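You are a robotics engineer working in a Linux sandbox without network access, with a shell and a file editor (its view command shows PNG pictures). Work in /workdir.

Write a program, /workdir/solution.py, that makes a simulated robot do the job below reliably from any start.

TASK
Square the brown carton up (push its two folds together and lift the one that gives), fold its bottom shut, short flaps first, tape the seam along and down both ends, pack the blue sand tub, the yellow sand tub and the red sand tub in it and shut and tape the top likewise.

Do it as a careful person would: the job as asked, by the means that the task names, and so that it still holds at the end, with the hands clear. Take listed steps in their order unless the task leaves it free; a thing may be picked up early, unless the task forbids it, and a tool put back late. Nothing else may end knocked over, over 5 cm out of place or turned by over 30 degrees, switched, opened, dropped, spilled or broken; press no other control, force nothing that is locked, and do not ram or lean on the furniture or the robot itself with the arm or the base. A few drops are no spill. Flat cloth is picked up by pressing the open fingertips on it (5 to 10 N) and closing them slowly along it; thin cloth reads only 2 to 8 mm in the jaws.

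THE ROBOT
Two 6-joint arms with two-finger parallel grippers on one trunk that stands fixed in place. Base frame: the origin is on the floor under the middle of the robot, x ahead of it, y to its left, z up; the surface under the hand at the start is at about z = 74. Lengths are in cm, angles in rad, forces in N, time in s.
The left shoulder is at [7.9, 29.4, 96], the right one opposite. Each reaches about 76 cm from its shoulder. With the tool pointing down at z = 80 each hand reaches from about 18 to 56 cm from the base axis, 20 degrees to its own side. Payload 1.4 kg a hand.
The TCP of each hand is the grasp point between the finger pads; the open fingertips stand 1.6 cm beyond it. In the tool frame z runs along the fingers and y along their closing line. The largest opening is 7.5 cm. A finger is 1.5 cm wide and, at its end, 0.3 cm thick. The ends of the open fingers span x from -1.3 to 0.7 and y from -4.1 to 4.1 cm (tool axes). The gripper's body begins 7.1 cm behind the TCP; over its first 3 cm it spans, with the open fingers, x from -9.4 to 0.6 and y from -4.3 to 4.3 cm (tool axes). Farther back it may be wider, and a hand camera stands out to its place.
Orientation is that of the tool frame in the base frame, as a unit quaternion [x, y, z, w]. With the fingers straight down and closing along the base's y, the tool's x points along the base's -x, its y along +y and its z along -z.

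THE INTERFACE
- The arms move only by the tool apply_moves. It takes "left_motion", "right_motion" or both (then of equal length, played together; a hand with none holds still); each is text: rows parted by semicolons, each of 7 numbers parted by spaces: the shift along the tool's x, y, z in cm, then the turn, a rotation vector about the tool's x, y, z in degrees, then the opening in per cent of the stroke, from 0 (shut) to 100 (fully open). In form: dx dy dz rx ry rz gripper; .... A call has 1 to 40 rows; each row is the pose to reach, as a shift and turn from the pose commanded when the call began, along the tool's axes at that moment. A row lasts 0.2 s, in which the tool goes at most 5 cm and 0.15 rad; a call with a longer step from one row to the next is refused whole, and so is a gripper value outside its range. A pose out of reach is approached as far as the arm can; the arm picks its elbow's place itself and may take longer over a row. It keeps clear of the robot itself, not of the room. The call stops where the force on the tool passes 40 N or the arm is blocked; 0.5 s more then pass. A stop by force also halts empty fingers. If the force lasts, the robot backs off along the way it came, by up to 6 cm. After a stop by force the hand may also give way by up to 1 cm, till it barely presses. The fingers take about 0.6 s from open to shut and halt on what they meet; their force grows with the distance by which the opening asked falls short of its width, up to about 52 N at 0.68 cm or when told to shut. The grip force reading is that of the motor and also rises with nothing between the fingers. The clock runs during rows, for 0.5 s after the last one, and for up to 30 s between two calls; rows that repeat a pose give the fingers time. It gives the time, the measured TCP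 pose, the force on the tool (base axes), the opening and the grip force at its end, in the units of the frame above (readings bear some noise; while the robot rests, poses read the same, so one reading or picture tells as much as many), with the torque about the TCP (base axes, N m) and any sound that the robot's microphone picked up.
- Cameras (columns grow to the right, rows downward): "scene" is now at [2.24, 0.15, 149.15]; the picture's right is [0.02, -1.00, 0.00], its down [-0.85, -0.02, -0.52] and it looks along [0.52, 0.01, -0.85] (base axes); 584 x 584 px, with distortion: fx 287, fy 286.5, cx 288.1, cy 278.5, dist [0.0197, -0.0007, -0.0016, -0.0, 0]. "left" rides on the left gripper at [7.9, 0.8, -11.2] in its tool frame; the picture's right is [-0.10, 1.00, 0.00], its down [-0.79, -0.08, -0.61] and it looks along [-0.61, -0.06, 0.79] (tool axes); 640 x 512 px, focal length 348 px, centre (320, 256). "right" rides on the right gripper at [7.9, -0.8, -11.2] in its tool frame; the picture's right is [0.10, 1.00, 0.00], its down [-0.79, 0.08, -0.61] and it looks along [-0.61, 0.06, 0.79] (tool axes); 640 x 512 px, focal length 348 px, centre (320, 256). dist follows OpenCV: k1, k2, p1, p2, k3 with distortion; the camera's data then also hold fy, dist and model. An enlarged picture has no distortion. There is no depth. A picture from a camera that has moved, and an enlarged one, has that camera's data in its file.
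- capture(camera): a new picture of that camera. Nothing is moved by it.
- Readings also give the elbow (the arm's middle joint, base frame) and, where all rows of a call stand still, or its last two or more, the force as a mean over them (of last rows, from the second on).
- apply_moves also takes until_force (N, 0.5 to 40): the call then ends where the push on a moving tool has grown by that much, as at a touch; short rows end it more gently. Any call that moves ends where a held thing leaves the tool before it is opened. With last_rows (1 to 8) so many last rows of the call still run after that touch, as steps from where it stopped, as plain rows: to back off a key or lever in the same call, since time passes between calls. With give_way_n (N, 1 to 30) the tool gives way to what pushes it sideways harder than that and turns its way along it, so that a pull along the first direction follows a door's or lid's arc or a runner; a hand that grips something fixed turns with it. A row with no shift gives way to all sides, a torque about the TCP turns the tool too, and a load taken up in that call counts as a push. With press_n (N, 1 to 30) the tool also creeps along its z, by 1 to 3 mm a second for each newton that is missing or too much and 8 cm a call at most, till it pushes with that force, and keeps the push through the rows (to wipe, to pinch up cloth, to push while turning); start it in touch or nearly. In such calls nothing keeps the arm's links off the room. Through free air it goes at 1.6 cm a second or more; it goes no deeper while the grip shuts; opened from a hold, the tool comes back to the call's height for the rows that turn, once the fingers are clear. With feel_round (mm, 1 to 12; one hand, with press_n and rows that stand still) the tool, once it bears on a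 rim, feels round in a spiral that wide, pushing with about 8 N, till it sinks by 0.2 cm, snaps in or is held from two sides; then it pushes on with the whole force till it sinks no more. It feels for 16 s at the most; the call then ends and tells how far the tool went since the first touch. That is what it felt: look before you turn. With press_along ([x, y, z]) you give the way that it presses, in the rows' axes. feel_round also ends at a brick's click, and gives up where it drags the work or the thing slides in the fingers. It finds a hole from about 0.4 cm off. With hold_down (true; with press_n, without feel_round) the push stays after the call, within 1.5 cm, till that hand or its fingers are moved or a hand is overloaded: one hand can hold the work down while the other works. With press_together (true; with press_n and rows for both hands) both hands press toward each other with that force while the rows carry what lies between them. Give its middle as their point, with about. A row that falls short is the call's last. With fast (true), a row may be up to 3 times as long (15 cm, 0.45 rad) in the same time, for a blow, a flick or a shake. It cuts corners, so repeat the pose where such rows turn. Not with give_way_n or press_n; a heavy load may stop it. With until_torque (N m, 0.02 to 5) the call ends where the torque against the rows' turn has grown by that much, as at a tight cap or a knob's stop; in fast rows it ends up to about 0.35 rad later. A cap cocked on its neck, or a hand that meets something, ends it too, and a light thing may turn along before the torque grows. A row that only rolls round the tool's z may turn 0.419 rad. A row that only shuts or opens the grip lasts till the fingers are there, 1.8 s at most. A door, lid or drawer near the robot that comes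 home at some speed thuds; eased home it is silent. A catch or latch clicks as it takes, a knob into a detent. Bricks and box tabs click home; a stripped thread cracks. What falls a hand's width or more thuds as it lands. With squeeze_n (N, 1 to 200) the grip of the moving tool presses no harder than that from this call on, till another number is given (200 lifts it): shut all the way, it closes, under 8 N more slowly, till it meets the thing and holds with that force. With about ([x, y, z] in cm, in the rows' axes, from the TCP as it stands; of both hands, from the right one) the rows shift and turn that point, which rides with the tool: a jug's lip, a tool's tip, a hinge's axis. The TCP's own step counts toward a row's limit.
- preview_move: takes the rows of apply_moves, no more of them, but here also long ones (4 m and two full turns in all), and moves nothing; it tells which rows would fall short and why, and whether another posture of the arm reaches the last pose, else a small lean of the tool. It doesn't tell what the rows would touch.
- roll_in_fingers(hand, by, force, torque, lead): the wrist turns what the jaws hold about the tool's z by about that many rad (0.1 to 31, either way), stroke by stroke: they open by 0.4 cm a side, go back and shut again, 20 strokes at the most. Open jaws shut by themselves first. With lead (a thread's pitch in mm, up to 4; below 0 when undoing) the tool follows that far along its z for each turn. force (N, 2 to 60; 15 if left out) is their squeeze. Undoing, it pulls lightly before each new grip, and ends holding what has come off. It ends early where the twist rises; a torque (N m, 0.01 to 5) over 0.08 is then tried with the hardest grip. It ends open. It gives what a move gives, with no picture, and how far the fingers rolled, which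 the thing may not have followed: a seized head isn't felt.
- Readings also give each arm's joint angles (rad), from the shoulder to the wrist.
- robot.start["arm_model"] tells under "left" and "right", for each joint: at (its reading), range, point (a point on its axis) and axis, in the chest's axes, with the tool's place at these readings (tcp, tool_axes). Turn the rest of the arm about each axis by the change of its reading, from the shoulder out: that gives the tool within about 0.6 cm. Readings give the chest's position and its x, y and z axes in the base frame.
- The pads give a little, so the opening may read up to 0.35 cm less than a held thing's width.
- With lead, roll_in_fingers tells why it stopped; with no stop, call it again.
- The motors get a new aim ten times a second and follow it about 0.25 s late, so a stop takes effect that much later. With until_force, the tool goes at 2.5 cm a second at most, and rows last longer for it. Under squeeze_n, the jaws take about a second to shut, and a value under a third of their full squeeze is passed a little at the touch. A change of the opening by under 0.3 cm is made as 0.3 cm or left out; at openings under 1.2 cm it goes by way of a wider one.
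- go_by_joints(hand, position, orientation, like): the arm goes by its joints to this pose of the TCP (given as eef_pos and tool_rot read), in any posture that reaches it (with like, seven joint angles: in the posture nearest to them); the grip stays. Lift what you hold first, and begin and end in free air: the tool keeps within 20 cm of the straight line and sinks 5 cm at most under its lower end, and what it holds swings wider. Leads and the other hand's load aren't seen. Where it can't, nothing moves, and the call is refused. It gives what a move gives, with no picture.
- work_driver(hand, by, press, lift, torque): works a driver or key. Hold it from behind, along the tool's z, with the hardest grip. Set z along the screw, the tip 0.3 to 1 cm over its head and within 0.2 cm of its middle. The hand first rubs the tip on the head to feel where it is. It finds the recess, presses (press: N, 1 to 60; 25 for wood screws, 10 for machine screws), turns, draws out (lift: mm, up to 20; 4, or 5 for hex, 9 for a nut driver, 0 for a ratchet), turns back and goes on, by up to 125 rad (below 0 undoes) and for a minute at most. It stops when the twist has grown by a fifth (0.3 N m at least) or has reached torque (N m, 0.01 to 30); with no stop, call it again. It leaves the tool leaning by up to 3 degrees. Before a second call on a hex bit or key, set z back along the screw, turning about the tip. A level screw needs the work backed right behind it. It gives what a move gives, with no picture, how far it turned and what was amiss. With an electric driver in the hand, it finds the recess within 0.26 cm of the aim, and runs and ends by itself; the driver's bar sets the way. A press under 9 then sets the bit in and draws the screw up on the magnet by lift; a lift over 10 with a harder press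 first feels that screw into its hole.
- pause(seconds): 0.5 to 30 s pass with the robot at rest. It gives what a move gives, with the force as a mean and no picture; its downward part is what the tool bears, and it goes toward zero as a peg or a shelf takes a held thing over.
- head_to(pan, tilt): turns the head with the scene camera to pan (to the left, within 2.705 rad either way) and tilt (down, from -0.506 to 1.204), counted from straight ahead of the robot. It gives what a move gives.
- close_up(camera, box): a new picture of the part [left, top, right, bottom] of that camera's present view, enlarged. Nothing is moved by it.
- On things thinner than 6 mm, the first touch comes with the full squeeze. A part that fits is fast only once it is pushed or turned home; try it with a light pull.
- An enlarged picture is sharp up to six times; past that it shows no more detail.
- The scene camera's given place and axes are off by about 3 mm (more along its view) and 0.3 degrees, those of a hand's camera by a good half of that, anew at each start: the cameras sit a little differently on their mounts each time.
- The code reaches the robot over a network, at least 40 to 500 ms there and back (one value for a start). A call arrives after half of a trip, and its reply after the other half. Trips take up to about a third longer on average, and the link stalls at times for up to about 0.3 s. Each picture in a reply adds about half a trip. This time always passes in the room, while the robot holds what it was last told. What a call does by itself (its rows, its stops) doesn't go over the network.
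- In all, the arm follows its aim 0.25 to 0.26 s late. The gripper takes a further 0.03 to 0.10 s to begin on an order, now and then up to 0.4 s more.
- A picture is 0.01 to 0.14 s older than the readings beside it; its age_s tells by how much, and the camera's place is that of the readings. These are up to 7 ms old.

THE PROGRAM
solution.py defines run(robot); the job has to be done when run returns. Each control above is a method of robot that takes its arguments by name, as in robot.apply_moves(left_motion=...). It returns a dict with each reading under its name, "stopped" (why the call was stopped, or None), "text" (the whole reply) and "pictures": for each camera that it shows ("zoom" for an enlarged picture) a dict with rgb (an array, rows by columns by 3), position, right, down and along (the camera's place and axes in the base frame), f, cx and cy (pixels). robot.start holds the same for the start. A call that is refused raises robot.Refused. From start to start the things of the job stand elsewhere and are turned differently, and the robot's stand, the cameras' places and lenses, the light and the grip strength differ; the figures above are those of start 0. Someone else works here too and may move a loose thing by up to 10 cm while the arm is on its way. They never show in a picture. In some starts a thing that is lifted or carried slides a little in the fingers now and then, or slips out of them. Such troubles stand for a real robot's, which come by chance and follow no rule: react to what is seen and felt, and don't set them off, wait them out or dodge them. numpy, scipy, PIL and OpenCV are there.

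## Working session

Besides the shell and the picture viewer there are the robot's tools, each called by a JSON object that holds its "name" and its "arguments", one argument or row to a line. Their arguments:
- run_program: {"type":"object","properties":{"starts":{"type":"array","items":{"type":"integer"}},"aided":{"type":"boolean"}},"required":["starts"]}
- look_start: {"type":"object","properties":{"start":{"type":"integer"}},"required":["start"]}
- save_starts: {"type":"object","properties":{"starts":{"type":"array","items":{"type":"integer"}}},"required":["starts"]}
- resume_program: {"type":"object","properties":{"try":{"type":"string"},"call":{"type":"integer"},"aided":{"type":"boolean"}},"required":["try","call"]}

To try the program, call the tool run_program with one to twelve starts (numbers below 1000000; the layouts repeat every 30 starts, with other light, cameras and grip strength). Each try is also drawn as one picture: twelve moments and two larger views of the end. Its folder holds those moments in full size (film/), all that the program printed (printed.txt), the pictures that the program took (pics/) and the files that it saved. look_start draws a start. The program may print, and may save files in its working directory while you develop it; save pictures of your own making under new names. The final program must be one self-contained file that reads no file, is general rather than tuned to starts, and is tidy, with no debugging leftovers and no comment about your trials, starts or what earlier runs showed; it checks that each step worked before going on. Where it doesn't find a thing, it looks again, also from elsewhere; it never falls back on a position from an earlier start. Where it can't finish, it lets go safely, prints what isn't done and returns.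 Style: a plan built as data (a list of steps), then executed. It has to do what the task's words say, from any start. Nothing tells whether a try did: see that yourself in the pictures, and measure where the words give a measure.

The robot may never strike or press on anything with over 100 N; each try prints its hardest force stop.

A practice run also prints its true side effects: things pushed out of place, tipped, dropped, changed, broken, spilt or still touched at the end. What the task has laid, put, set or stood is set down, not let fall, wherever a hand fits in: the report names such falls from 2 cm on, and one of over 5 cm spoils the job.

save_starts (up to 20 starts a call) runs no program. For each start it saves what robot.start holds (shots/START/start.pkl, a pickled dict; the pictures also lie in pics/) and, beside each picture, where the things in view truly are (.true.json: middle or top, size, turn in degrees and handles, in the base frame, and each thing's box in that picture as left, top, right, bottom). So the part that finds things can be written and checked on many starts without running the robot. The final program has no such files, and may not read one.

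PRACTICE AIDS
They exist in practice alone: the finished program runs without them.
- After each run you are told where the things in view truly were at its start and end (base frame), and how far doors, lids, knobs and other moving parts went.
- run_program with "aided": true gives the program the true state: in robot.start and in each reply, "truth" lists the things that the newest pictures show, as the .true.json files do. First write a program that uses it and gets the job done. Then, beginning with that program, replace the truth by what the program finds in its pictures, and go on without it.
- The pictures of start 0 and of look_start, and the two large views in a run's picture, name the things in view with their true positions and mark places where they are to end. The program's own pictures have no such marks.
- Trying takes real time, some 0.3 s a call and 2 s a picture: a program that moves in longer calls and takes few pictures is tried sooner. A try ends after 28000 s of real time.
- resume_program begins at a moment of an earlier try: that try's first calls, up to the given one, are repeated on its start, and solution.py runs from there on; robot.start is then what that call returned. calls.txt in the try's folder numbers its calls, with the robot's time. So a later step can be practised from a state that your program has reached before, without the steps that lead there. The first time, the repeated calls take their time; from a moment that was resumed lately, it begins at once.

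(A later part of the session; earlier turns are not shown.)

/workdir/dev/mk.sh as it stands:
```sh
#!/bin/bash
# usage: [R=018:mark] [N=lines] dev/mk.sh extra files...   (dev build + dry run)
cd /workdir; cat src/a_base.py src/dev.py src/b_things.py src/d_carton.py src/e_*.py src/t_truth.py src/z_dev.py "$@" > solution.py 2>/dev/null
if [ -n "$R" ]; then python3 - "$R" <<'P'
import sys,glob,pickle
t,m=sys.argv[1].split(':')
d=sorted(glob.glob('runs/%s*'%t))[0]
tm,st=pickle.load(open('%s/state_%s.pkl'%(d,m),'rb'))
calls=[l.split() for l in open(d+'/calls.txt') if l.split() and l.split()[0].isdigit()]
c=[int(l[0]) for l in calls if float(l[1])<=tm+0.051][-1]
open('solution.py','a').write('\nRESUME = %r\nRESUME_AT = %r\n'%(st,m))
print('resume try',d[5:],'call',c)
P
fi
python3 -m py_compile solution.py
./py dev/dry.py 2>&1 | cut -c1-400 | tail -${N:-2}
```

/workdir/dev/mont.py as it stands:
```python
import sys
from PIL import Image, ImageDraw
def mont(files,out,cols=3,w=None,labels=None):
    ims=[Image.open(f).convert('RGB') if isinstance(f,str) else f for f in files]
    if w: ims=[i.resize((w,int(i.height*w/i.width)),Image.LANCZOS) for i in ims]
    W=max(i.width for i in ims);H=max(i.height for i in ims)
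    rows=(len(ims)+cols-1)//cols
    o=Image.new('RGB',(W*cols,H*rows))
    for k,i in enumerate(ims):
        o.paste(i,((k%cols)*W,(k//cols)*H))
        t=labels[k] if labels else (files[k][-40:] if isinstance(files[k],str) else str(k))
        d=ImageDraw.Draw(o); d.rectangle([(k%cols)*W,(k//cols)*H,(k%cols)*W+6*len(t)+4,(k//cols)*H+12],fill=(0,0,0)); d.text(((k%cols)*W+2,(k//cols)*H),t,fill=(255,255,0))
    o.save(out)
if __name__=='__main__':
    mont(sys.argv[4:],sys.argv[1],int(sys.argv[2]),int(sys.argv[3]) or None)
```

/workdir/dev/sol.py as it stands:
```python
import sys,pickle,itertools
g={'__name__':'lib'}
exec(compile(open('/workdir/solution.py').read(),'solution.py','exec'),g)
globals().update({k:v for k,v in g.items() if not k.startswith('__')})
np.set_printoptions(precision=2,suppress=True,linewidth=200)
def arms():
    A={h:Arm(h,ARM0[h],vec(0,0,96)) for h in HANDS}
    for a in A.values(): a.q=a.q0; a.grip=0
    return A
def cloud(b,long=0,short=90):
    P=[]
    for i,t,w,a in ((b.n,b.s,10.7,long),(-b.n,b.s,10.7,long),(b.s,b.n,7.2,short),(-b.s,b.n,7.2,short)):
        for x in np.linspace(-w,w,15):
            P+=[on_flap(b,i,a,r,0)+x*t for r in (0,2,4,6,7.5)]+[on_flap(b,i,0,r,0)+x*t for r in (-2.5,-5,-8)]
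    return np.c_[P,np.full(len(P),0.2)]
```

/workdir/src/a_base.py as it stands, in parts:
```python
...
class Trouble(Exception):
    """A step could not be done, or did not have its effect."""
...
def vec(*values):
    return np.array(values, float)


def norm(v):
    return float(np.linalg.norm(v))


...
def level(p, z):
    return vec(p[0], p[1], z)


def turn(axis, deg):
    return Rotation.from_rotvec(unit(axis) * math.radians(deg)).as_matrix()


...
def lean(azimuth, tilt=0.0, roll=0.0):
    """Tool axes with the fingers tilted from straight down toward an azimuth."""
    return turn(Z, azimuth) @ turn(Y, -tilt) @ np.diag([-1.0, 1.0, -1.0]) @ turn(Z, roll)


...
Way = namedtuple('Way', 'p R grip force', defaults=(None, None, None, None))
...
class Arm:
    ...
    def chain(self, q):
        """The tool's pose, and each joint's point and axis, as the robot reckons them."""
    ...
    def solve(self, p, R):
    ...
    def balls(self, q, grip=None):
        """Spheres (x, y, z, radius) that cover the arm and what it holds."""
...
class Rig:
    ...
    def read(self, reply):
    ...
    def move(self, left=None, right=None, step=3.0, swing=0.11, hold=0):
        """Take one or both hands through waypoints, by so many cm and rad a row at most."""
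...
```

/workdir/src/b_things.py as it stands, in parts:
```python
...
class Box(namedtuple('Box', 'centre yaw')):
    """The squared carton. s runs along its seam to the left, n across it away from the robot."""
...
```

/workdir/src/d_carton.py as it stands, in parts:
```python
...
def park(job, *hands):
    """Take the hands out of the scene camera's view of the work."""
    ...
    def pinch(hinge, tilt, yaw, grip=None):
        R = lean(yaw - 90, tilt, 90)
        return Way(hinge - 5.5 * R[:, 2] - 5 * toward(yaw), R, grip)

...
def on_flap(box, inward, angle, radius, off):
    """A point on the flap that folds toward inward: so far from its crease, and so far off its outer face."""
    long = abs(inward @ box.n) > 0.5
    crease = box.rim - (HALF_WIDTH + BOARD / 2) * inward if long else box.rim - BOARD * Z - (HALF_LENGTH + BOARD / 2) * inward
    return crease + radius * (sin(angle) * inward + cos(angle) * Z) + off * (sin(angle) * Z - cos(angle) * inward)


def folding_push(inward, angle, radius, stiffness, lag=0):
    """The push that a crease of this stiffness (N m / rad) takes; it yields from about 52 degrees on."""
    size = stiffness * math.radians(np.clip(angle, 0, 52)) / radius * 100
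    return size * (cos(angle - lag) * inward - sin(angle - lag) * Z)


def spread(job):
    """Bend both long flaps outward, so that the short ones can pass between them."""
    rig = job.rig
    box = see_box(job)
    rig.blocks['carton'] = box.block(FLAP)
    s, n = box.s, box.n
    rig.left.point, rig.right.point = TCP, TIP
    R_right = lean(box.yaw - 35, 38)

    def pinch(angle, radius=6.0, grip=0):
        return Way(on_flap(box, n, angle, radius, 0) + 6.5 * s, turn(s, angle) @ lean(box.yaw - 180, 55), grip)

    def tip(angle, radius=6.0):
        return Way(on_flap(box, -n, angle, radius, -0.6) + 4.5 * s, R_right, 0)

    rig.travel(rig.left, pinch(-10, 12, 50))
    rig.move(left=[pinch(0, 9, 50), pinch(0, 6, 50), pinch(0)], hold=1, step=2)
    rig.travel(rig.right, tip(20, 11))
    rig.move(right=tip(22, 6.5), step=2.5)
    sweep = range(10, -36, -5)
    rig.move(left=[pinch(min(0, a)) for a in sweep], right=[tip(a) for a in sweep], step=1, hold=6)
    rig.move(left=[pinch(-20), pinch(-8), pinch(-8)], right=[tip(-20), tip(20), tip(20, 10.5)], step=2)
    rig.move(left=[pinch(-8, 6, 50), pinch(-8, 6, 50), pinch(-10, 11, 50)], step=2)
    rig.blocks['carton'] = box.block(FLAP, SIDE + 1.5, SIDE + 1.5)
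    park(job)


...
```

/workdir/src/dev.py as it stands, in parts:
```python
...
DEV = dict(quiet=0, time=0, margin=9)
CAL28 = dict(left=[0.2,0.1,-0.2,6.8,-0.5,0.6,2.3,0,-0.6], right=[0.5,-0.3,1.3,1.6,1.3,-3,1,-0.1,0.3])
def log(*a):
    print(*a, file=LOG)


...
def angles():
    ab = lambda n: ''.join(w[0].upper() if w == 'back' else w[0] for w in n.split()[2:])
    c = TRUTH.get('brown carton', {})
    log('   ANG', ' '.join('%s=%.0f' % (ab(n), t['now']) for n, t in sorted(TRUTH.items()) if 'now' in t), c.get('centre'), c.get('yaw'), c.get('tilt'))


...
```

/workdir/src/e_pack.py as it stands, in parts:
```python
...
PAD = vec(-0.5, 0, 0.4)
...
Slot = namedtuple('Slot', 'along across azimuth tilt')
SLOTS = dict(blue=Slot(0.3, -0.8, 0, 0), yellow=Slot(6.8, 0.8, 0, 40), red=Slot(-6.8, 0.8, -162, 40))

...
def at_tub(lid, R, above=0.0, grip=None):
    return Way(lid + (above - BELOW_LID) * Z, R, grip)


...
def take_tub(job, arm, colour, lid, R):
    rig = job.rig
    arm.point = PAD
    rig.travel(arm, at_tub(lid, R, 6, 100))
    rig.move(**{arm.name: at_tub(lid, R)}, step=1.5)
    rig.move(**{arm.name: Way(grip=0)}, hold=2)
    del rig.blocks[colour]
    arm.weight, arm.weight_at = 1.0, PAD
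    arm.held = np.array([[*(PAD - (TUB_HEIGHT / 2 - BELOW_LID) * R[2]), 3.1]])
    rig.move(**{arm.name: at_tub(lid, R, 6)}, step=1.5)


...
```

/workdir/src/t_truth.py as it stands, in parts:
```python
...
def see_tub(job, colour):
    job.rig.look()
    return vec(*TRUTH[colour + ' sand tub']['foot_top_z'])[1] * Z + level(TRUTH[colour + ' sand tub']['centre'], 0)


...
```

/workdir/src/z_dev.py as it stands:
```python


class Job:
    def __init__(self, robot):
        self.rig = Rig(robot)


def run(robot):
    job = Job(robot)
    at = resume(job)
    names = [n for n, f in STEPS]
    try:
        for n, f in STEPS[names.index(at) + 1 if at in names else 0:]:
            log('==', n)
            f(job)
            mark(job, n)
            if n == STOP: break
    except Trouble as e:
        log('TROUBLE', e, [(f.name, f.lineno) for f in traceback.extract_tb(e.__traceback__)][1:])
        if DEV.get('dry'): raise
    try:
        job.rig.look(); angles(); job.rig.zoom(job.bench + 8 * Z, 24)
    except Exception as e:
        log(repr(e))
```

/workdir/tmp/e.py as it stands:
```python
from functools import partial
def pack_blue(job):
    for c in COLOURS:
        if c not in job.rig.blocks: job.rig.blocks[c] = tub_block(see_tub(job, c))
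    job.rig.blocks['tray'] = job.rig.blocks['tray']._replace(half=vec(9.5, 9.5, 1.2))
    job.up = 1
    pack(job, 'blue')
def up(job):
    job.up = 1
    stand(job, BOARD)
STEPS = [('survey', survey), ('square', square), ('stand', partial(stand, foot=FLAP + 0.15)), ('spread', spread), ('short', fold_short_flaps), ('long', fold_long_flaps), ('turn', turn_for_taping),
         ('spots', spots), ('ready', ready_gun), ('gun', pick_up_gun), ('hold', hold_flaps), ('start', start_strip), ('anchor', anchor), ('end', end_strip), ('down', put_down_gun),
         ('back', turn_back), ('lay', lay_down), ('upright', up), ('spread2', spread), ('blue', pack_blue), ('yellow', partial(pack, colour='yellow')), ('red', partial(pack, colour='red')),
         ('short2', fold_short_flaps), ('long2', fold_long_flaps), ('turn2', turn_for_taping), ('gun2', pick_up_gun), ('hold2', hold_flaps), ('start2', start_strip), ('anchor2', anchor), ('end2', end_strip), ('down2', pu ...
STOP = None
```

```bash
cd /workdir && cut -c1-170 runs/054_start28/log.txt | sed 's/ w0.0//g; s/F([^)]*)//g' | awk '/== lay/,/== upright/{if($0~/CARTON/)print;next} /== short2/{exit} !/\((22.0 42.0|20.0 -50.0) 97/{print}' | head -100; ./py dev/mont.py tmp/m.png 4 330 $(ls runs/054_start28/pics/*zoom.png | tail -n +3 | head -12)
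```

```text
   CARTON (48.8 -19.6 86.6) yaw 95 roll 0 pitch 180 a 89 cost 0.01 7
   CARTON (49.0 -19.4 86.6) yaw 95 roll -0 pitch 180 a 89 cost 0.03 11
   CARTON (53.0 -18.8 88.4) yaw 96 roll -1 pitch -166 a 89 cost 0.03 11
   CARTON (41.6 -20.1 88.6) yaw 89 roll -2 pitch -165 a 89 cost 0.02 11
   CARTON (45.0 -20.3 88.7) yaw 91 roll -0 pitch -156 a 89 cost 0.03 11
   CARTON (48.7 -20.3 88.5) yaw 91 roll -0 pitch -143 a 89 cost 0.02 11
   CARTON (51.9 -20.2 87.6) yaw 91 roll 0 pitch -131 a 89 cost 0.04 11
   CARTON (54.1 -20.2 84.5) yaw 90 roll -1 pitch -100 a 89 cost 0.03 11
   CARTON (51.9 -20.1 81.8) yaw 89 roll -0 pitch -90 a 89 cost 0.03 11
   CARTON (51.9 -20.1 81.8) yaw 89 roll -0 pitch -90 a 89 cost 0.01 5
   ANG Btf=1 ftf=0 rtf=-0 rw=89 [51.9, -19.9, 89.5] -91.0 180
t553 r (37.3 -24.8 93.5) e(0.0 0.0 0.2) w7.5 
t554 r (42.0 -24.9 92.3) e(-0.3 -0.0 -0.1) w7.5 
t556 r (42.0 -24.9 92.3) e(1.0 0.0 2.4) w0.2 
t559 r (41.0 -25.5 99.6) e(-0.3 -0.1 -0.4) w0.2 
t562 r (51.4 -25.5 89.4) e(0.0 0.1 1.2) w0.2 
t564 r (51.4 -25.5 89.4) e(0.4 0.1 1.3) w4.5 
t565 r (48.8 -25.5 94.9) e(-0.1 0.0 -0.3) w4.5 
MARK upright 570.0
== spread2
   CARTON (45.7 -20.2 79.2) yaw 88 roll 0 pitch -0 a 89 cost 0.02 7
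   ANG Bbf=90 Btf=1 Bw=91 rbf=90 rtf=-0 rw=89 [53.3, -20.3, 79.2] -92.0 90
t578 l (36.1 -13.4 96.1) e(0.1 0.3 -0.0) w3.8 
t581 l (38.2 -13.4 90.3) e(0.0 -0.2 0.4) w0.2 
t587 r (49.1 -15.8 94.4) e(-0.1 -0.2 0.1) 
t588 r (50.5 -15.8 90.1) e(-0.0 -0.2 0.1) 
t592 l (34.7 -13.3 89.2) e(0.8 -0.2 0.5) w0.2 r (56.4 -16.0 89.6) e(-1.4 0.7 0.3) 
t595 l (37.3 -13.4 90.2) e(0.4 -0.1 0.4) w0.2 r (49.3 -15.8 94.0) e(-0.0 -0.1 -0.3) 
t597 l (36.3 -13.4 95.1) e(0.1 -0.1 -0.5) w3.8 
MARK spread2 609.7
== blue
   CARTON (46.3 -20.0 79.3) yaw 88 roll -0 pitch 0 a 89 cost 0.02 7
   ANG Bbf=90 Btf=-11 Bw=91 rbf=90 rtf=-0 rw=89 [54.0, -20.1, 79.2] -92.0 90
   direct blue -1
   pass blue (49.5 13.7 78.6) (39.5 2.0 78.2) 2.181216734057828
t618 l (49.5 13.7 83.6) e(-0.2 0.1 0.1) w7.5 
t619 l (49.5 13.7 77.6) e(0.0 0.1 0.3) w7.5 
t621 l (49.5 13.7 77.6) e(-0.1 0.0 0.2) w5.0 
t623 l (49.5 13.7 83.6) e(-0.4 0.1 -0.5) w5.0 
t625 l (39.5 2.0 82.2) e(0.1 -0.1 0.0) w5.0 
t627 l (39.5 2.0 77.0) e(0.3 -0.2 0.5) w5.0 
t629 l (39.5 2.0 77.0) e(0.1 -0.1 0.2) w7.5 
t630 l (39.5 2.0 83.2) e(-0.2 0.1 -0.2) w7.5 
t646 r (40.1 2.2 83.2) e(0.1 -0.0 0.4) w7.5 
t648 r (40.1 2.2 77.2) e(0.1 0.2 0.4) w7.5 
t649 r (40.1 2.2 77.2) e(0.0 0.1 0.1) w5.0 
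t651 r (40.1 2.2 83.2) e(0.0 -0.1 -0.5) w5.0 
t656 r (45.4 -22.1 97.9) e(-0.2 0.1 0.4) w5.0 
t659 r (45.5 -19.3 80.4) e(0.2 0.1 0.2) w5.0 
t661 r (45.5 -19.7 77.6) e(0.1 0.2 0.2) w5.0 
   CARTON (46.3 -20.0 79.3) yaw 88 roll -0 pitch 0 a 89 cost 0.03 12
t663 r (45.5 -19.7 77.6) e(0.3 0.2 0.1) w6.6 
t667 r (45.4 -22.1 97.9) e(0.1 -0.0 -0.3) w6.6 
   TUB {'name': 'blue sand tub', 'centre': [45.8, -19.4, 76.5], 'size': [5.2, 5.2, 4.2], 'yaw': -3.0, 'tilt': 0, 'foot_top_z': [74.3, 78.6]}
MARK blue 672.4
== yellow
   CARTON (46.3 -20.0 79.3) yaw 88 roll 0 pitch 0 a 89 cost 0.02 7
   ANG Bbf=90 Btf=-11 Bw=91 rbf=90 rtf=-0 rw=89 [54.0, -20.1, 79.3] -92.0 90
   direct yellow 3
t682 r (52.3 4.3 83.6) e(0.1 -0.0 0.2) w7.5 
t684 r (52.3 4.3 77.6) e(0.1 0.1 0.3) w7.5 
t686 r (52.3 4.3 77.6) e(0.1 0.0 0.2) w5.0 
t688 r (52.3 4.3 83.6) e(-0.1 -0.1 -0.3) w5.0 
t692 r (47.2 -16.0 97.9) e(-0.0 0.3 -0.2) w5.0 
t696 r (47.3 -13.3 80.4) e(0.1 0.2 0.2) w5.0 
t697 r (47.3 -13.3 77.6) e(0.2 0.1 0.3) w5.0 
   CARTON (46.3 -20.0 79.3) yaw 88 roll -0 pitch 0 a 89 cost 0.03 12
t699 r (47.3 -13.3 77.6) e(0.2 0.1 0.4) w6.6 
t703 r (47.2 -16.0 97.9) e(-0.2 0.0 -0.3) w6.6 
   TUB {'name': 'yellow sand tub', 'centre': [47.7, -13.5, 76.8], 'size': [5.2, 5.2, 4.2], 'yaw': 3.0, 'tilt': 0, 'foot_top_z': [74.7, 78.9]}
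MARK yellow 707.8
== red
   CARTON (46.3 -20.0 79.3) yaw 88 roll 0 pitch 0 a 89 cost 0.01 7
   ANG Bbf=90 Btf=-11 Bw=91 rbf=90 rtf=-0 rw=89 [54.0, -20.1, 79.2] -92.0 90
   direct red -1
   pass red (58.5 12.0 78.6) (39.5 2.0 78.2) 3
t716 l (58.5 12.0 83.6) e(-0.3 -0.0 0.1) w7.5 
t718 l (58.5 12.0 77.6) e(0.1 -0.2 0.3) w7.5 
t720 l (58.5 12.0 77.6) e(0.0 -0.1 0.2) w5.0 
t721 l (58.5 12.0 83.6) e(0.0 0.0 -0.4) w5.0 
t725 l (39.5 2.0 82.2) e(-0.1 0.1 -0.5) w5.0 
t727 l (39.5 2.0 77.0) e(0.2 -0.1 0.5) w5.0 
t728 l (39.5 2.0 77.0) e(-0.0 -0.1 -0.0) w7.5 
t729 l (39.5 2.0 83.2) e(-0.1 0.1 -0.4) w7.5 
t745 r (39.9 2.3 83.2) e(0.3 0.2 0.3) w7.5 
t747 r (39.9 2.3 77.2) e(0.1 -0.0 0.2) w7.5 
t749 r (39.9 2.3 77.2) e(0.1 -0.0 0.2) 
t750 r (39.9 2.3 83.2) e(0.1 0.2 0.0) 
t756 r (47.0 -24.1 97.9) e(0.2 0.1 0.5) 
t759 r (46.9 -26.8 80.4) e(0.3 0.0 0.7) 
t761 r (46.9 -26.8 77.6) e(1.0 0.3 1.2) 
   CARTON (46.3 -20.0 79.3) yaw 88 roll -0 pitch 0 a 89 cost 0.03 12
t763 r (46.9 -26.8 77.6) e(1.2 0.3 1.1) w6.6  the right forearm leant on something, up to 6 N
t766 r (47.0 -24.1 97.9) e(0.0 0.1 -0.2) w6.6 
   TUB {'name': 'red sand tub', 'centre': [40.1, 10.1, 76.1], 'size': [5.2, 5.2, 4.2], 'yaw': -123.0, 'tilt': 0, 'foot_top_z': [74.0, 78.2]}
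MARK red 772.1
```

View /workdir/tmp/m.png

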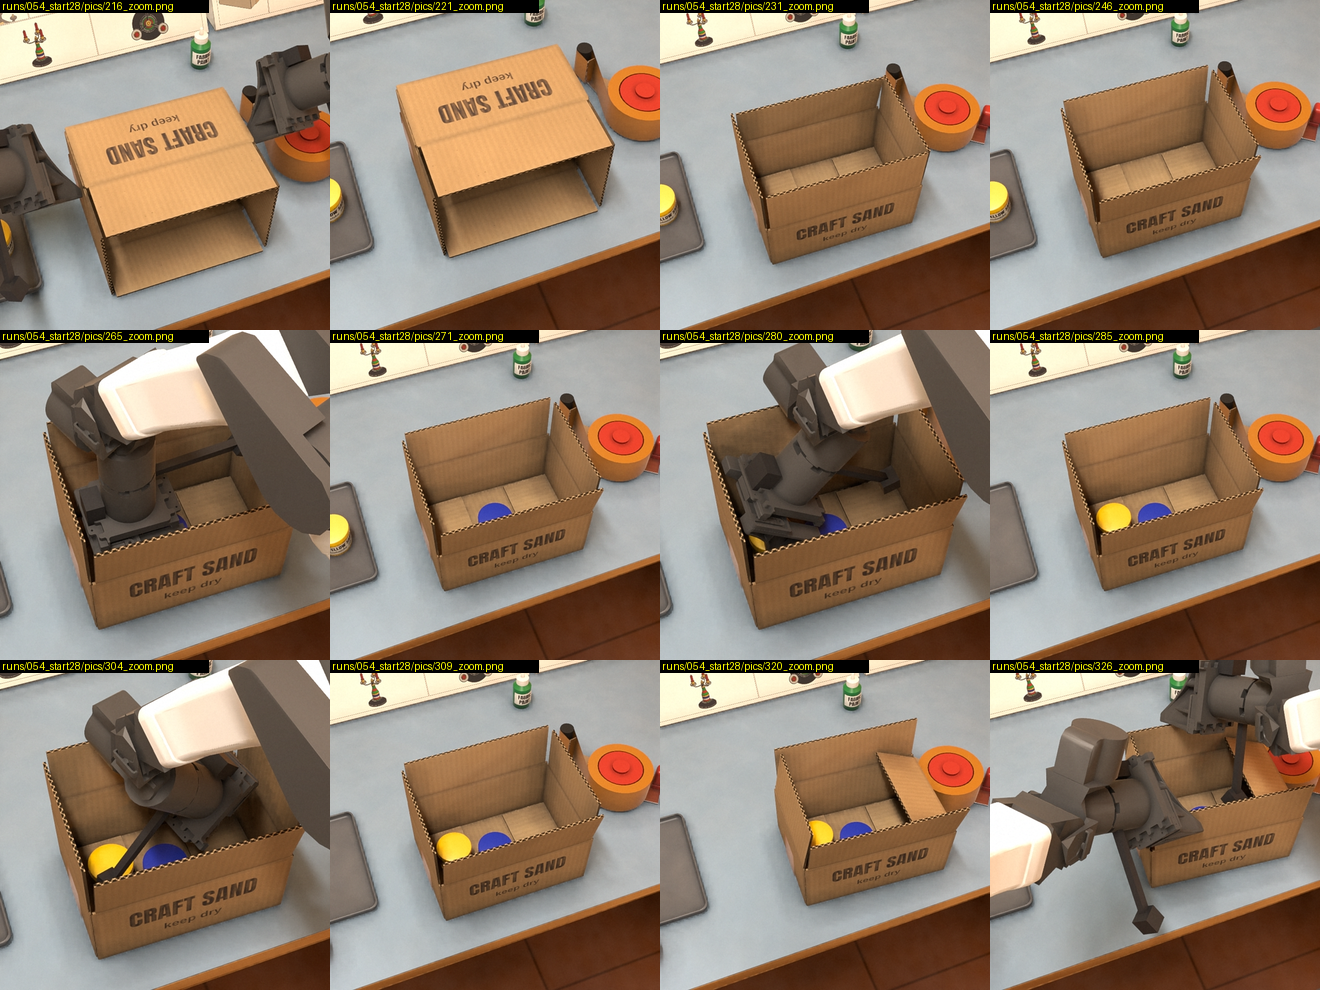

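```bash
cd /workdir && sed -n '/== short2/,/MARK short2/p' runs/054_start28/log.txt | cut -c1-220 | head -12; cat > tmp/s.py <<'P'
exec(open('/workdir/dev/sol.py').read())
A=arms(); a=A['right']; a.grip=75
def walls(b):
    P=[]
    for i,t,w,ang in ((b.n,b.s,10.7,-11),(-b.n,b.s,10.7,-4),(b.s,b.n,7.2,0),(-b.s,b.n,7.2,0)):
        for x in np.linspace(-w,w,21):
            P+=[on_flap(b,i,ang,r,0)+x*t for r in (0,2,4,6,7.5)]
    return np.c_[P,np.full(len(P),0.17)]
Bs=[Box(vec(*c,79.4),y) for c,y in (((46.3,-20),88),((46,-16),90),((50,-16),90),((46,-23),90))]; Ws=[walls(b) for b in Bs]
for along,across,az,t in ((6.8,.8,0,40),(6.3,.8,0,33),(.3,-.8,0,0),(-6.8,.8,-162,40),(-6.8,1.5,-170,40),(-6.3,1.5,-170,33),(-6.3,1.5,-175,33),(-6.3,1.5,-162,33),(-6,1.5,-170,28),(-6,1.5,-178,28)):
    o=[]
    for b,W in zip(Bs,Ws):
        R=lean(b.yaw+az,t); p=level(b.centre+along*b.s+across*b.n,77.7)
        q,m=a.solve(p-R@PAD,R); B=a.balls(q)
        g=(np.linalg.norm(B[:,None,:3]-W[None,:,:3],axis=2)-B[:,None,3]-.17).min(1)
        o.append('m%.2f hand %.1f(%d) arm %.1f(%d)'%(m,g[:17].min(),g[:17].argmin(),g[17:].min(),g[17:].argmin()))
    print(along,across,az,t,' | '.join(o))
P
time ./py tmp/s.py
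```

```text
== short2
   CARTON (46.5 -20.1 79.3) yaw 90 roll 0 pitch 0 a 89 cost 0.02 7
   ANG Bbf=90 Btf=-11 Bw=91 rbf=90 rtf=-0 rw=89 [54.2, -20.0, 79.2] -90.0 90
t779 l (46.7 -5.3 94.4) e(-0.0 0.4 -0.2) w0.0 
t785 r (46.4 -34.9 94.4) e(-0.1 -0.1 0.2) w0.0 
t786 l (46.6 -5.9 89.9) e(0.1 0.2 -0.0) w0.0 r (46.4 -34.3 89.9) e(0.1 -0.2 0.2) w0.0 
t793 l (46.6 -13.7 79.9) e(-1.6 4.8 -4.2) F(0.0 4.4 -3.9)lag(0.1 0.2 -0.1) w0.0 r (46.5 -26.5 79.9) e(-1.1 -1.6 -0.8) F(-0.0 -4.4 -3.9)lag(-0.2 -0.9 -0.6) w0.0 
   ANG Bbf=90 Btf=-12 Bw=91 fbf=90 ftf=-2 lbf=90 ltf=10 lw=89 rbf=90 rtf=110 rw=89 [54.1, -26.1, 79.2] -94.0 90
t805 l (46.6 -9.9 94.0) e(-0.1 -0.0 -0.6) w0.0 r (46.5 -30.3 94.0) e(-0.1 -0.1 -0.4) w0.0 
t812 l (22.0 42.0 97.0) e(0.2 0.0 0.1) w0.0 
t816 r (20.0 -50.0 97.0) e(0.2 -0.1 0.1) w0.0 
MARK short2 815.5
6.8 0.8 0 40 m0.81 hand 1.6(10) arm -0.9(0) | m0.88 hand 1.6(10) arm -0.6(0) | m0.85 hand 1.6(10) arm -0.7(0) | m0.67 hand 1.6(10) arm -1.5(0)
6.3 0.8 0 33 m0.82 hand 1.4(16) arm -0.3(0) | m0.88 hand 1.4(16) arm -0.0(0) | m0.84 hand 1.4(16) arm -0.1(0) | m0.70 hand 1.4(16) arm -0.7(0)
0.3 -0.8 0 0 m0.74 hand 0.7(16) arm 0.4(0) | m0.71 hand 0.7(16) arm 0.5(0) | m0.58 hand 0.7(16) arm 0.4(0) | m0.77 hand 0.7(16) arm 0.2(0)
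-6.8 0.8 -162 40 m0.50 hand 1.7(6) arm 0.3(0) | m0.42 hand 1.7(6) arm 0.3(0) | m0.46 hand 1.7(6) arm 0.2(0) | m0.64 hand 1.7(6) arm 0.3(0)
-6.8 1.5 -170 40 m0.32 hand 1.3(7) arm -1.6(0) | m0.25 hand 1.3(7) arm -1.6(0) | m0.29 hand 1.3(7) arm -1.6(0) | m0.46 hand 1.3(7) arm -1.6(0)
-6.3 1.5 -170 33 m0.38 hand 1.1(7) arm -1.4(0) | m0.31 hand 1.1(7) arm -1.4(0) | m0.34 hand 1.1(7) arm -1.4(0) | m0.50 hand 1.1(7) arm -1.1(0)
-6.3 1.5 -175 33 m0.28 hand 1.0(2) arm -2.0(0) | m0.21 hand 1.0(2) arm -2.0(0) | m0.24 hand 1.0(2) arm -2.0(0) | m0.40 hand 1.0(2) arm -1.7(0)
-6.3 1.5 -162 33 m0.55 hand 0.9(6) arm -0.4(0) | m0.47 hand 0.9(6) arm -0.5(0) | m0.51 hand 0.9(6) arm -0.5(0) | m0.67 hand 0.9(6) arm -0.2(0)
-6 1.5 -170 28 m0.42 hand 0.5(6) arm -1.1(0) | m0.35 hand 0.5(6) arm -1.2(0) | m0.38 hand 0.5(6) arm -1.1(0) | m0.53 hand 0.5(6) arm -0.8(0)
-6 1.5 -178 28 m0.26 hand 0.8(6) arm -1.7(0) | m0.20 hand 0.8(6) arm -1.8(0) | m0.22 hand 0.8(6) arm -1.8(0) | m0.38 hand 0.8(6) arm -1.4(0)
real	0m0.483s
user	0m0.558s
sys	0m0.062s
```

```bash
cd /workdir && cat > tmp/s.py <<'P'
exec(open('/workdir/dev/sol.py').read())
A=arms(); a=A['right']; a.grip=75
a.dq,a.dp=np.radians(CAL28['right'][:6]),vec(*CAL28['right'][6:9])
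b=Box(vec(46.3,-20,79.4),88)
for along,across,az,t in ((6.8,.8,0,40),(.3,-.8,0,0),(-6.8,.8,-162,40)):
    R=lean(b.yaw+az,t); p=level(b.centre+along*b.s+across*b.n,77.7)
    q,m=a.solve(p-R@PAD,R); P,R,pts,ax=a.chain(q+a.dq)
    print(np.round(q,2)); print(np.round(np.c_[pts[2:]+a.dp,ax[2:]],1)); print(np.round(a.balls(q)[[13,17,19,26]],1))
P
./py tmp/s.py; ./py dev/mont.py tmp/m.png 2 620 runs/054_start28/pics/304_zoom.png runs/054_start28/pics/280_zoom.png; ls runs/054_start28/film
```

```text
[ 0.21  0.74  1.72  0.43  0.88 -1.19]
[[ 26.1 -25.8 116.   -0.2   1.   -0. ]
 [ 45.6 -21.5 100.5  -0.2   1.    0. ]
 [ 50.8 -20.3  94.1  -1.   -0.2  -0.2]
 [ 47.1 -18.9  90.5   0.    0.6  -0.8]]
[[ 47.1 -21.2  93.2   3.6]
 [ 53.1 -19.9  94.6   3.7]
 [ 46.3 -21.3  96.9   3.8]
 [ 45.6 -21.5 100.5   3.9]]
[ 0.35  0.75  1.61  0.74  1.55 -1.13]
[[ 25.7 -23.2 115.7  -0.3   0.9   0. ]
 [ 45.7 -15.8 102.1  -0.3   0.9   0. ]
 [ 49.4 -14.4  94.7  -0.9  -0.3   0. ]
 [ 45.6 -15.8  91.2   0.   -0.   -1. ]]
[[ 45.6 -15.8  94.7   3.6]
 [ 51.6 -13.6  94.7   3.7]
 [ 45.7 -15.8  98.4   3.8]
 [ 45.7 -15.8 102.1   3.9]]
[0.27 0.72 1.73 0.64 2.25 1.63]
[[ 25.6 -24.7 116.2  -0.3   1.   -0. ]
 [ 44.7 -19.2 100.6  -0.3   1.    0. ]
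 [ 48.5 -18.1  93.2  -1.   -0.3   0. ]
 [ 45.3 -21.4  90.5   0.2  -0.6  -0.8]]
[[ 44.7 -19.2  93.2   3.6]
 [ 50.7 -17.4  93.2   3.7]
 [ 44.7 -19.2  96.9   3.8]
 [ 44.7 -19.2 100.6   3.9]]
00_503s.png
01_507s.png
02_547s.png
03_604s.png
04_610s.png
05_611s.png
06_672s.png
07_674s.png
08_709s.png
09_772s.png
10_816s.png
11_838s.png
```

View /workdir/tmp/m.png

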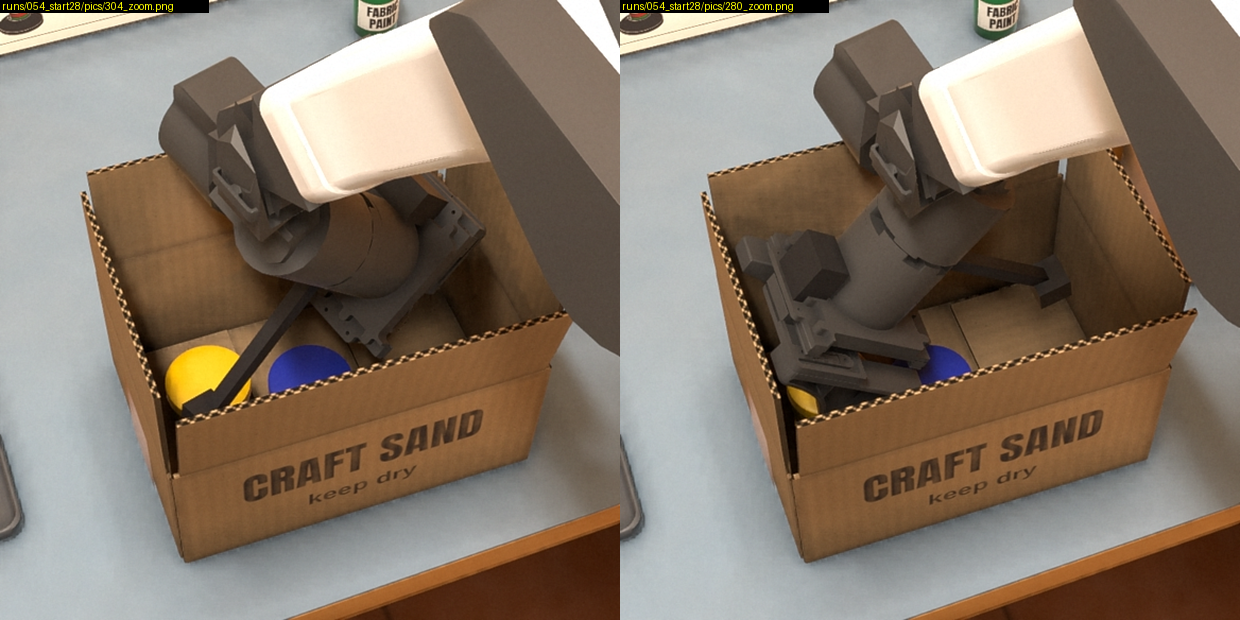

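```bash
cd /workdir
python3 - <<'P'
s=open('src/d_carton.py').read()
s=s.replace("""    def pinch(angle, radius=6.0, grip=0):
        return Way(on_flap(box, n, angle, radius, 0) + 6.5 * s, turn(s, angle) @ lean(box.yaw - 180, 55), grip)

    def tip(angle, radius=6.0):
        return Way(on_flap(box, -n, angle, radius, -0.6) + 4.5 * s, R_right, 0)
""","""    def pinch(angle, radius=6.0, grip=0, stiffness=0.0):
        return Way(on_flap(box, n, angle, radius, 0) + 6.5 * s, turn(s, angle) @ lean(box.yaw - 180, 55), grip,
                   folding_push(-n, -angle, radius, stiffness))

    def tip(angle, radius=6.0, stiffness=0.0):
        return Way(on_flap(box, -n, angle, radius, -0.6) + 5.5 * s, R_right, 0, folding_push(n, -angle, radius, stiffness))
""")
s=s.replace("rig.move(left=[pinch(min(0, a)) for a in sweep], right=[tip(a) for a in sweep], step=1, hold=6)","rig.move(left=[pinch(min(0, a), stiffness=0.45) for a in sweep], right=[tip(a, stiffness=0.5) for a in sweep], step=1, hold=6)\n    angles()  #DEV")
s=s.replace("+ 5.5 * s, R_right","+ 4.5 * s, R_right")
open('src/d_carton.py','w').write(s)
s=open('src/e_pack.py').read()
s=s.replace("SLOTS = dict(blue=Slot(0.3, -0.8, 0, 0), yellow=Slot(6.8, 0.8, 0, 40), red=Slot(-6.8, 0.8, -162, 40))","SLOTS = dict(blue=Slot(0.1, 0.4, 0, 0), yellow=Slot(6.7, -1, 0, 38), red=Slot(-6.7, -1.2, -165, 38))")
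s=s.replace("""    rig.move(**{arm.name: at_tub(lid, R)}, step=1.5)
""","""    if norm(see_tub(job, colour) - lid) > 1:
        raise Trouble('the %s tub has been moved' % colour)
    rig.move(**{arm.name: at_tub(lid, R)}, step=1.5)
""")
open('src/e_pack.py','w').write(s)
s=open('src/z_dev.py').read()
s=s.replace("            f(job)\n","""            try: f(job)
            except Trouble as e:
                if 'moved' not in str(e): raise
                log('RETRY', e); park(job); f(job)
""")
open('src/z_dev.py','w').write(s)
P
R=054:upright N=300 BOX=45.7,-20.2,79.4,88 dev/mk.sh tmp/e.py | grep -v '^t[0-9]' | tr '\n' ' '
```

```text
resume try 054_start28 call 185 == spread2    arms gap 2.7 7/2    margin 0.38  == blue    direct blue -1    pass blue (49.5 13.7 78.6) (39.5 2.0 78.2) 2.18121673405759    TUB None    margin 0.33  == yellow    direct yellow 3    TUB None    margin 0.38  == red    direct red -1    pass red (58.5 12.0 78.6) (39.5 2.0 78.2) 3    TUB None    margin 0.22  == short2    arms gap 1.7 6/7    arms gap 1.7 6/7    margin 0.38  == long2    arms gap 1.0 0/0    arms gap 1.3 0/0    margin 0.38  == turn2    margin 0.27  == gun2    margin 0.39  == hold2    margin 0.52  == start2    margin 0.51  == anchor2    margin 0.63  == end2    margin 0.46     margin 0.38  == down2    margin 0.38  == home    margin 0.38  DRY OK arms gap 1.0 time 475 cpu 6.5 
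```

{"name": "resume_program", "arguments": {
  "try": "054_start28",
  "call": 185,
  "aided": true
}}

```text
start 28: the program ran to its end; ended at 863 s after 108 calls; force stops 1, the hardest at 40 N; side effects: sand carton back top is still touched; sand carton front top is still touched; picture: runs/055_start28/film.png
truly, at the start (base frame, cm): brown carton middle [51.5, -16.0, 74.2], turned -90.0 degrees; blue sand tub middle [49.5, 13.7, 76.5], turned -109.0 degrees; brown carton inside top [47.0, -16.0, 81.8], turned -90.0 degrees; yellow sand tub middle [52.3, 4.3, 76.5], turned -71.0 degrees; red sand tub middle [58.5, 12.0, 76.5], turned -102.0 degrees; brown carton left bottom flap middle [43.0, -12.5, 74.8], turned to 0.0 degrees (shut 90.0, open 0.0); brown carton front bottom flap middle [42.6, -16.0, 74.2], turned to 0.0 degrees (shut 90.0, open 0.0); brown carton back bottom flap middle [42.6, -31.0, 75.1], turned to 0.0 degrees (shut 90.0, open 0.0); brown carton left wall middle [51.5, -12.5, 74.8], turned to 2.0 degrees (shut 90.0, open 0.0); brown carton back wall middle [51.5, -31.0, 75.1], turned to 178.0 degrees (shut 90.0, open 0.0); brown carton left top flap middle [60.0, -12.5, 74.8], turned to 0.0 degrees (shut 90.0, open 0.0); brown carton front top flap middle [60.4, -16.0, 74.2], turned to 0.0 degrees (shut 90.0, open 0.0); folded yellow t-shirt middle [51.8, 35.8, 77.1], turned -89.0 degrees; folded yellow t-shirt middle [52.9, 35.1, 75.0], turned -91.0 degrees; brown carton back top flap middle [60.4, -31.0, 75.1], turned to 0.0 degrees (shut 90.0, open 0.0); order tray middle [53.5, 9.0, 74.6], turned -90.0 degrees
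truly, at the end (base frame, cm): brown carton middle [54.0, -29.7, 79.2], turned -101.0 degrees; blue sand tub middle [47.3, -28.0, 76.4], turned -12.0 degrees; brown carton front top flap middle [54.1, -29.7, 88.1], turned to -2.0 degrees (shut 90.0, open 0.0); brown carton back top flap middle [38.7, -27.0, 88.1], turned to -2.2 degrees (shut 90.0, open 0.0); brown carton left top flap middle [48.4, -18.1, 87.7], turned to 10.2 degrees (shut 90.0, open 0.0); brown carton back wall middle [38.8, -27.0, 79.2], turned to 91.2 degrees (shut 90.0, open 0.0); brown carton right top flap middle [44.9, -35.8, 85.1], turned to 71.8 degrees (shut 90.0, open 0.0); brown carton left wall middle [48.5, -17.4, 79.2], turned to 88.8 degrees (shut 90.0, open 0.0); brown carton back bottom flap middle [42.6, -27.8, 74.2], turned to 90.0 degrees (shut 90.0, open 0.0); brown carton front bottom flap middle [50.2, -29.0, 74.2], turned to 90.0 degrees (shut 90.0, open 0.0); brown carton left bottom flap middle [47.9, -21.2, 74.5], turned to 89.7 degrees (shut 90.0, open 0.0); brown carton right wall middle [44.2, -39.4, 79.2], turned to 88.8 degrees (shut 90.0, open 0.0); brown carton right bottom flap middle [44.9, -35.6, 74.5], turned to 89.7 degrees (shut 90.0, open 0.0); red tape gun middle [51.8, -49.1, 76.9], turned 49.0 degrees; green fabric paint middle [78.0, -37.0, 77.9], turned -90.0 degrees; order tray middle [53.5, 9.0, 74.6], turned -90.0 degrees
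truly, parts that move: brown carton left bottom flap turns from 90 (shut) to 0 (open) degrees: 0 at the start, 0 to 89.9 on the way, 89.7 at the end; brown carton front bottom flap turns from 90 (shut) to 0 (open) degrees: 0 at the start, 0 to 90.2 on the way, 90 at the end; brown carton back bottom flap turns from 90 (shut) to 0 (open) degrees: 0 at the start, 0 to 90.2 on the way, 90 at the end; brown carton left wall turns from 90 (shut) to 0 (open) degrees: 2 at the start, 2 to 88.9 on the way, 88.8 at the end; brown carton back wall turns from 90 (shut) to 0 (open) degrees: 178 at the start, 91.1 to 178 on the way, 91.2 at the end; brown carton left top flap turns from 90 (shut) to 0 (open) degrees: 0 at the start, 0 to 13.6 on the way, 10.2 at the end; brown carton front top flap turns from 90 (shut) to 0 (open) degrees: 0 at the start, -20.4 to 25.4 on the way, -2 at the end; brown carton back top flap turns from 90 (shut) to 0 (open) degrees: 0 at the start, -35.1 to 0.9 on the way, -2.2 at the end
```

```bash
cd /workdir && cut -c1-210 runs/055_start28/log.txt | sed 's/ w0.0//g' | awk '/== blue/{p=0} /== spread2/{p=1} /== red/{p=0} /== short2/{p=1} p||/TUB|RETRY|leant/' | grep -v '(22.0 42.0 97\|(20.0 -50.0 97'| head -50; ./py dev/mont.py tmp/m.png 3 420 $(ls runs/055_start28/pics/*zoom.png | tail -3)
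```

```text
== spread2
   CARTON (45.7 -20.2 79.2) yaw 88 roll 0 pitch -0 a 89 cost 0.02 7
   ANG Bbf=90 Btf=1 Bw=91 rbf=90 rtf=-0 rw=89 [53.3, -20.3, 79.2] -92.0 90
t579 l (36.1 -13.4 96.1) e(0.0 0.1 0.1) w3.8 
t581 l (38.2 -13.4 90.3) e(0.0 -0.2 0.4) w0.2 
t587 r (49.1 -15.8 94.4) e(-0.1 -0.3 0.1) 
t588 r (50.5 -15.8 90.1) e(-0.0 -0.1 0.1) 
t592 l (34.7 -13.3 89.2) e(0.1 -0.4 0.4) F(-3.8 0.1 -2.6)lag(-2.7 0.9 -3.9) w0.2 r (56.4 -16.0 89.6) e(-0.4 0.0 0.4) F(4.2 -0.1 -2.9)lag(2.2 -0.9 -0.5) 
   ANG Bbf=90 Btf=-35 Bw=91 fbf=90 ftf=-20 lbf=90 ltf=-0 lw=89 rbf=90 rtf=-0 rw=89 [54.1, -20.0, 79.3] -91.0 90
t595 l (37.3 -13.4 90.2) e(0.4 -0.1 0.4) w0.2 r (49.3 -15.8 94.0) e(-0.1 -0.0 -0.4) 
t597 l (36.3 -13.4 95.1) e(-0.0 -0.1 -0.5) w3.8 
MARK spread2 610.2
   TUB {'name': 'blue sand tub', 'centre': [47.1, -19.7, 76.5], 'size': [5.2, 5.2, 4.2], 'yaw': -3.0, 'tilt': 0, 'foot_top_z': [74.4, 78.6]}
   TUB {'name': 'yellow sand tub', 'centre': [45.9, -13.7, 76.8], 'size': [5.2, 5.2, 4.2], 'yaw': 4.0, 'tilt': 0, 'foot_top_z': [74.7, 78.9]}
RETRY the red tub has been moved
   TUB {'name': 'red sand tub', 'centre': [45.1, -26.1, 76.8], 'size': [5.2, 5.2, 4.2], 'yaw': 112.0, 'tilt': 0, 'foot_top_z': [74.7, 78.9]}
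== short2
   CARTON (46.0 -20.1 79.2) yaw 88 roll 0 pitch -0 a 89 cost 0.01 7
   ANG Bbf=90 Btf=-11 Bw=91 rbf=90 rtf=-0 rw=89 [53.7, -20.3, 79.2] -92.0 90
t806 l (46.6 -5.3 94.4) e(0.2 0.0 -0.1) 
t811 r (45.4 -34.9 94.4) e(-0.0 -0.2 -0.1) 
t812 l (46.6 -5.9 89.9) e(-0.0 -0.1 0.3) r (45.5 -34.3 89.9) e(0.1 -0.1 -0.1) 
t820 l (46.3 -13.7 79.9) e(-0.5 4.5 -3.0) F(0.2 4.3 -3.9)lag(-0.8 0.4 -1.2) r (45.8 -26.5 79.9) e(-1.0 -1.8 -0.6) F(-0.2 -4.3 -3.9)lag(-0.4 -0.7 -0.8) 
   ANG Bbf=90 Btf=-11 Bw=91 fbf=90 ftf=-5 lbf=90 ltf=14 lw=89 rbf=90 rtf=122 rw=89 [53.7, -25.1, 79.2] -96.0 90
t831 l (46.5 -9.9 93.9) e(0.0 -0.2 -0.5) r (45.6 -30.3 93.9) e(0.0 -0.0 -0.4) 
MARK short2 841.4
== long2
   CARTON (45.9 -25.4 79.2) yaw 82 roll 0 pitch -0 a 89 cost 0.02 8
   ANG Bbf=90 Btf=-11 Bw=91 ftf=-5 rbf=90 rtf=72 rw=89 [53.5, -26.4, 79.2] -98.0 90
t850 l (32.9 -18.5 94.0) e(0.1 -0.1 0.2) 
t855 r (58.3 -22.2 95.0) e(0.1 -0.2 0.1) 
t856 l (34.7 -18.7 89.2) e(-0.3 -0.1 0.1) r (57.4 -22.1 89.9) e(0.4 -0.2 0.8) 
t862 l (45.2 -20.3 84.4) e(-7.2 -1.6 6.2) F(1.7 -0.2 -9.5)lag(4.9 5.8 -14.7) r (48.0 -20.7 84.4) e(8.4 -5.0 8.2) F(-1.7 0.2 -9.5)lag(-11.9 4.2 -12.8) stopped in row 29 (left hand): the force on the to
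TROUBLE a move was stopped: stopped in row 29 (left hand): the force on the tool passed its limit at 40 N (the readings are from after the stop); the commanded pose is now the measured one [('fold_long_flaps', 
   ANG Bbf=90 Btf=-2 Bw=91 fbf=90 ftf=-2 lbf=90 ltf=10 lw=89 rbf=90 rtf=72 rw=89 [54.0, -29.7, 79.2] -101.0 90
```

View /workdir/tmp/m.png

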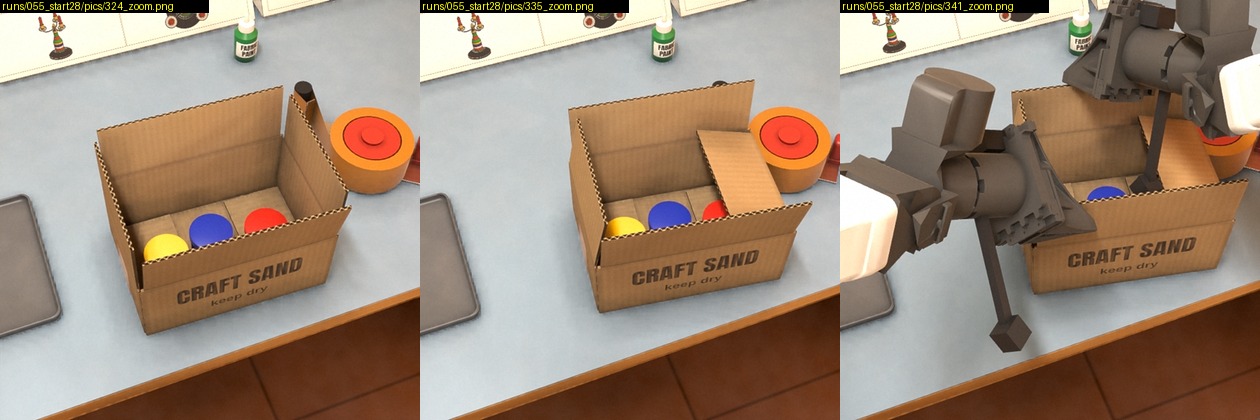

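```bash
cd /workdir && ./py - <<'P'
import cv2,numpy as np
a=cv2.imread('runs/055_start28/pics/324_zoom.png'); b=cv2.imread('runs/055_start28/pics/335_zoom.png'); print(a.shape)
h=a.shape[0]
def c(i,x0,y0,x1,y1): return cv2.resize(i[int(y0*h):int(y1*h),int(x0*h):int(x1*h)],(480,880),interpolation=cv2.INTER_CUBIC)
cv2.imwrite('tmp/m.png',np.hstack([c(a,.18,.25,.48,.8),c(b,.28,.22,.58,.77)]))
P
grep -n "short2" -A0 runs/055_start28/log.txt; awk '$2>811 && $2<832' runs/055_start28/calls.txt | cut -c1-200; ls runs/055_start28/film
```

```text
(584, 584, 3)
94:== short2
--
105:MARK short2 841.4
279 811.1 s apply_moves
280 812.2 s apply_moves
281 819.5 s apply_moves
282 828.2 s pause
283 831.2 s apply_moves
00_503s.png
01_570s.png
02_605s.png
03_611s.png
04_618s.png
05_647s.png
06_684s.png
07_711s.png
08_748s.png
09_770s.png
10_841s.png
11_863s.png
```

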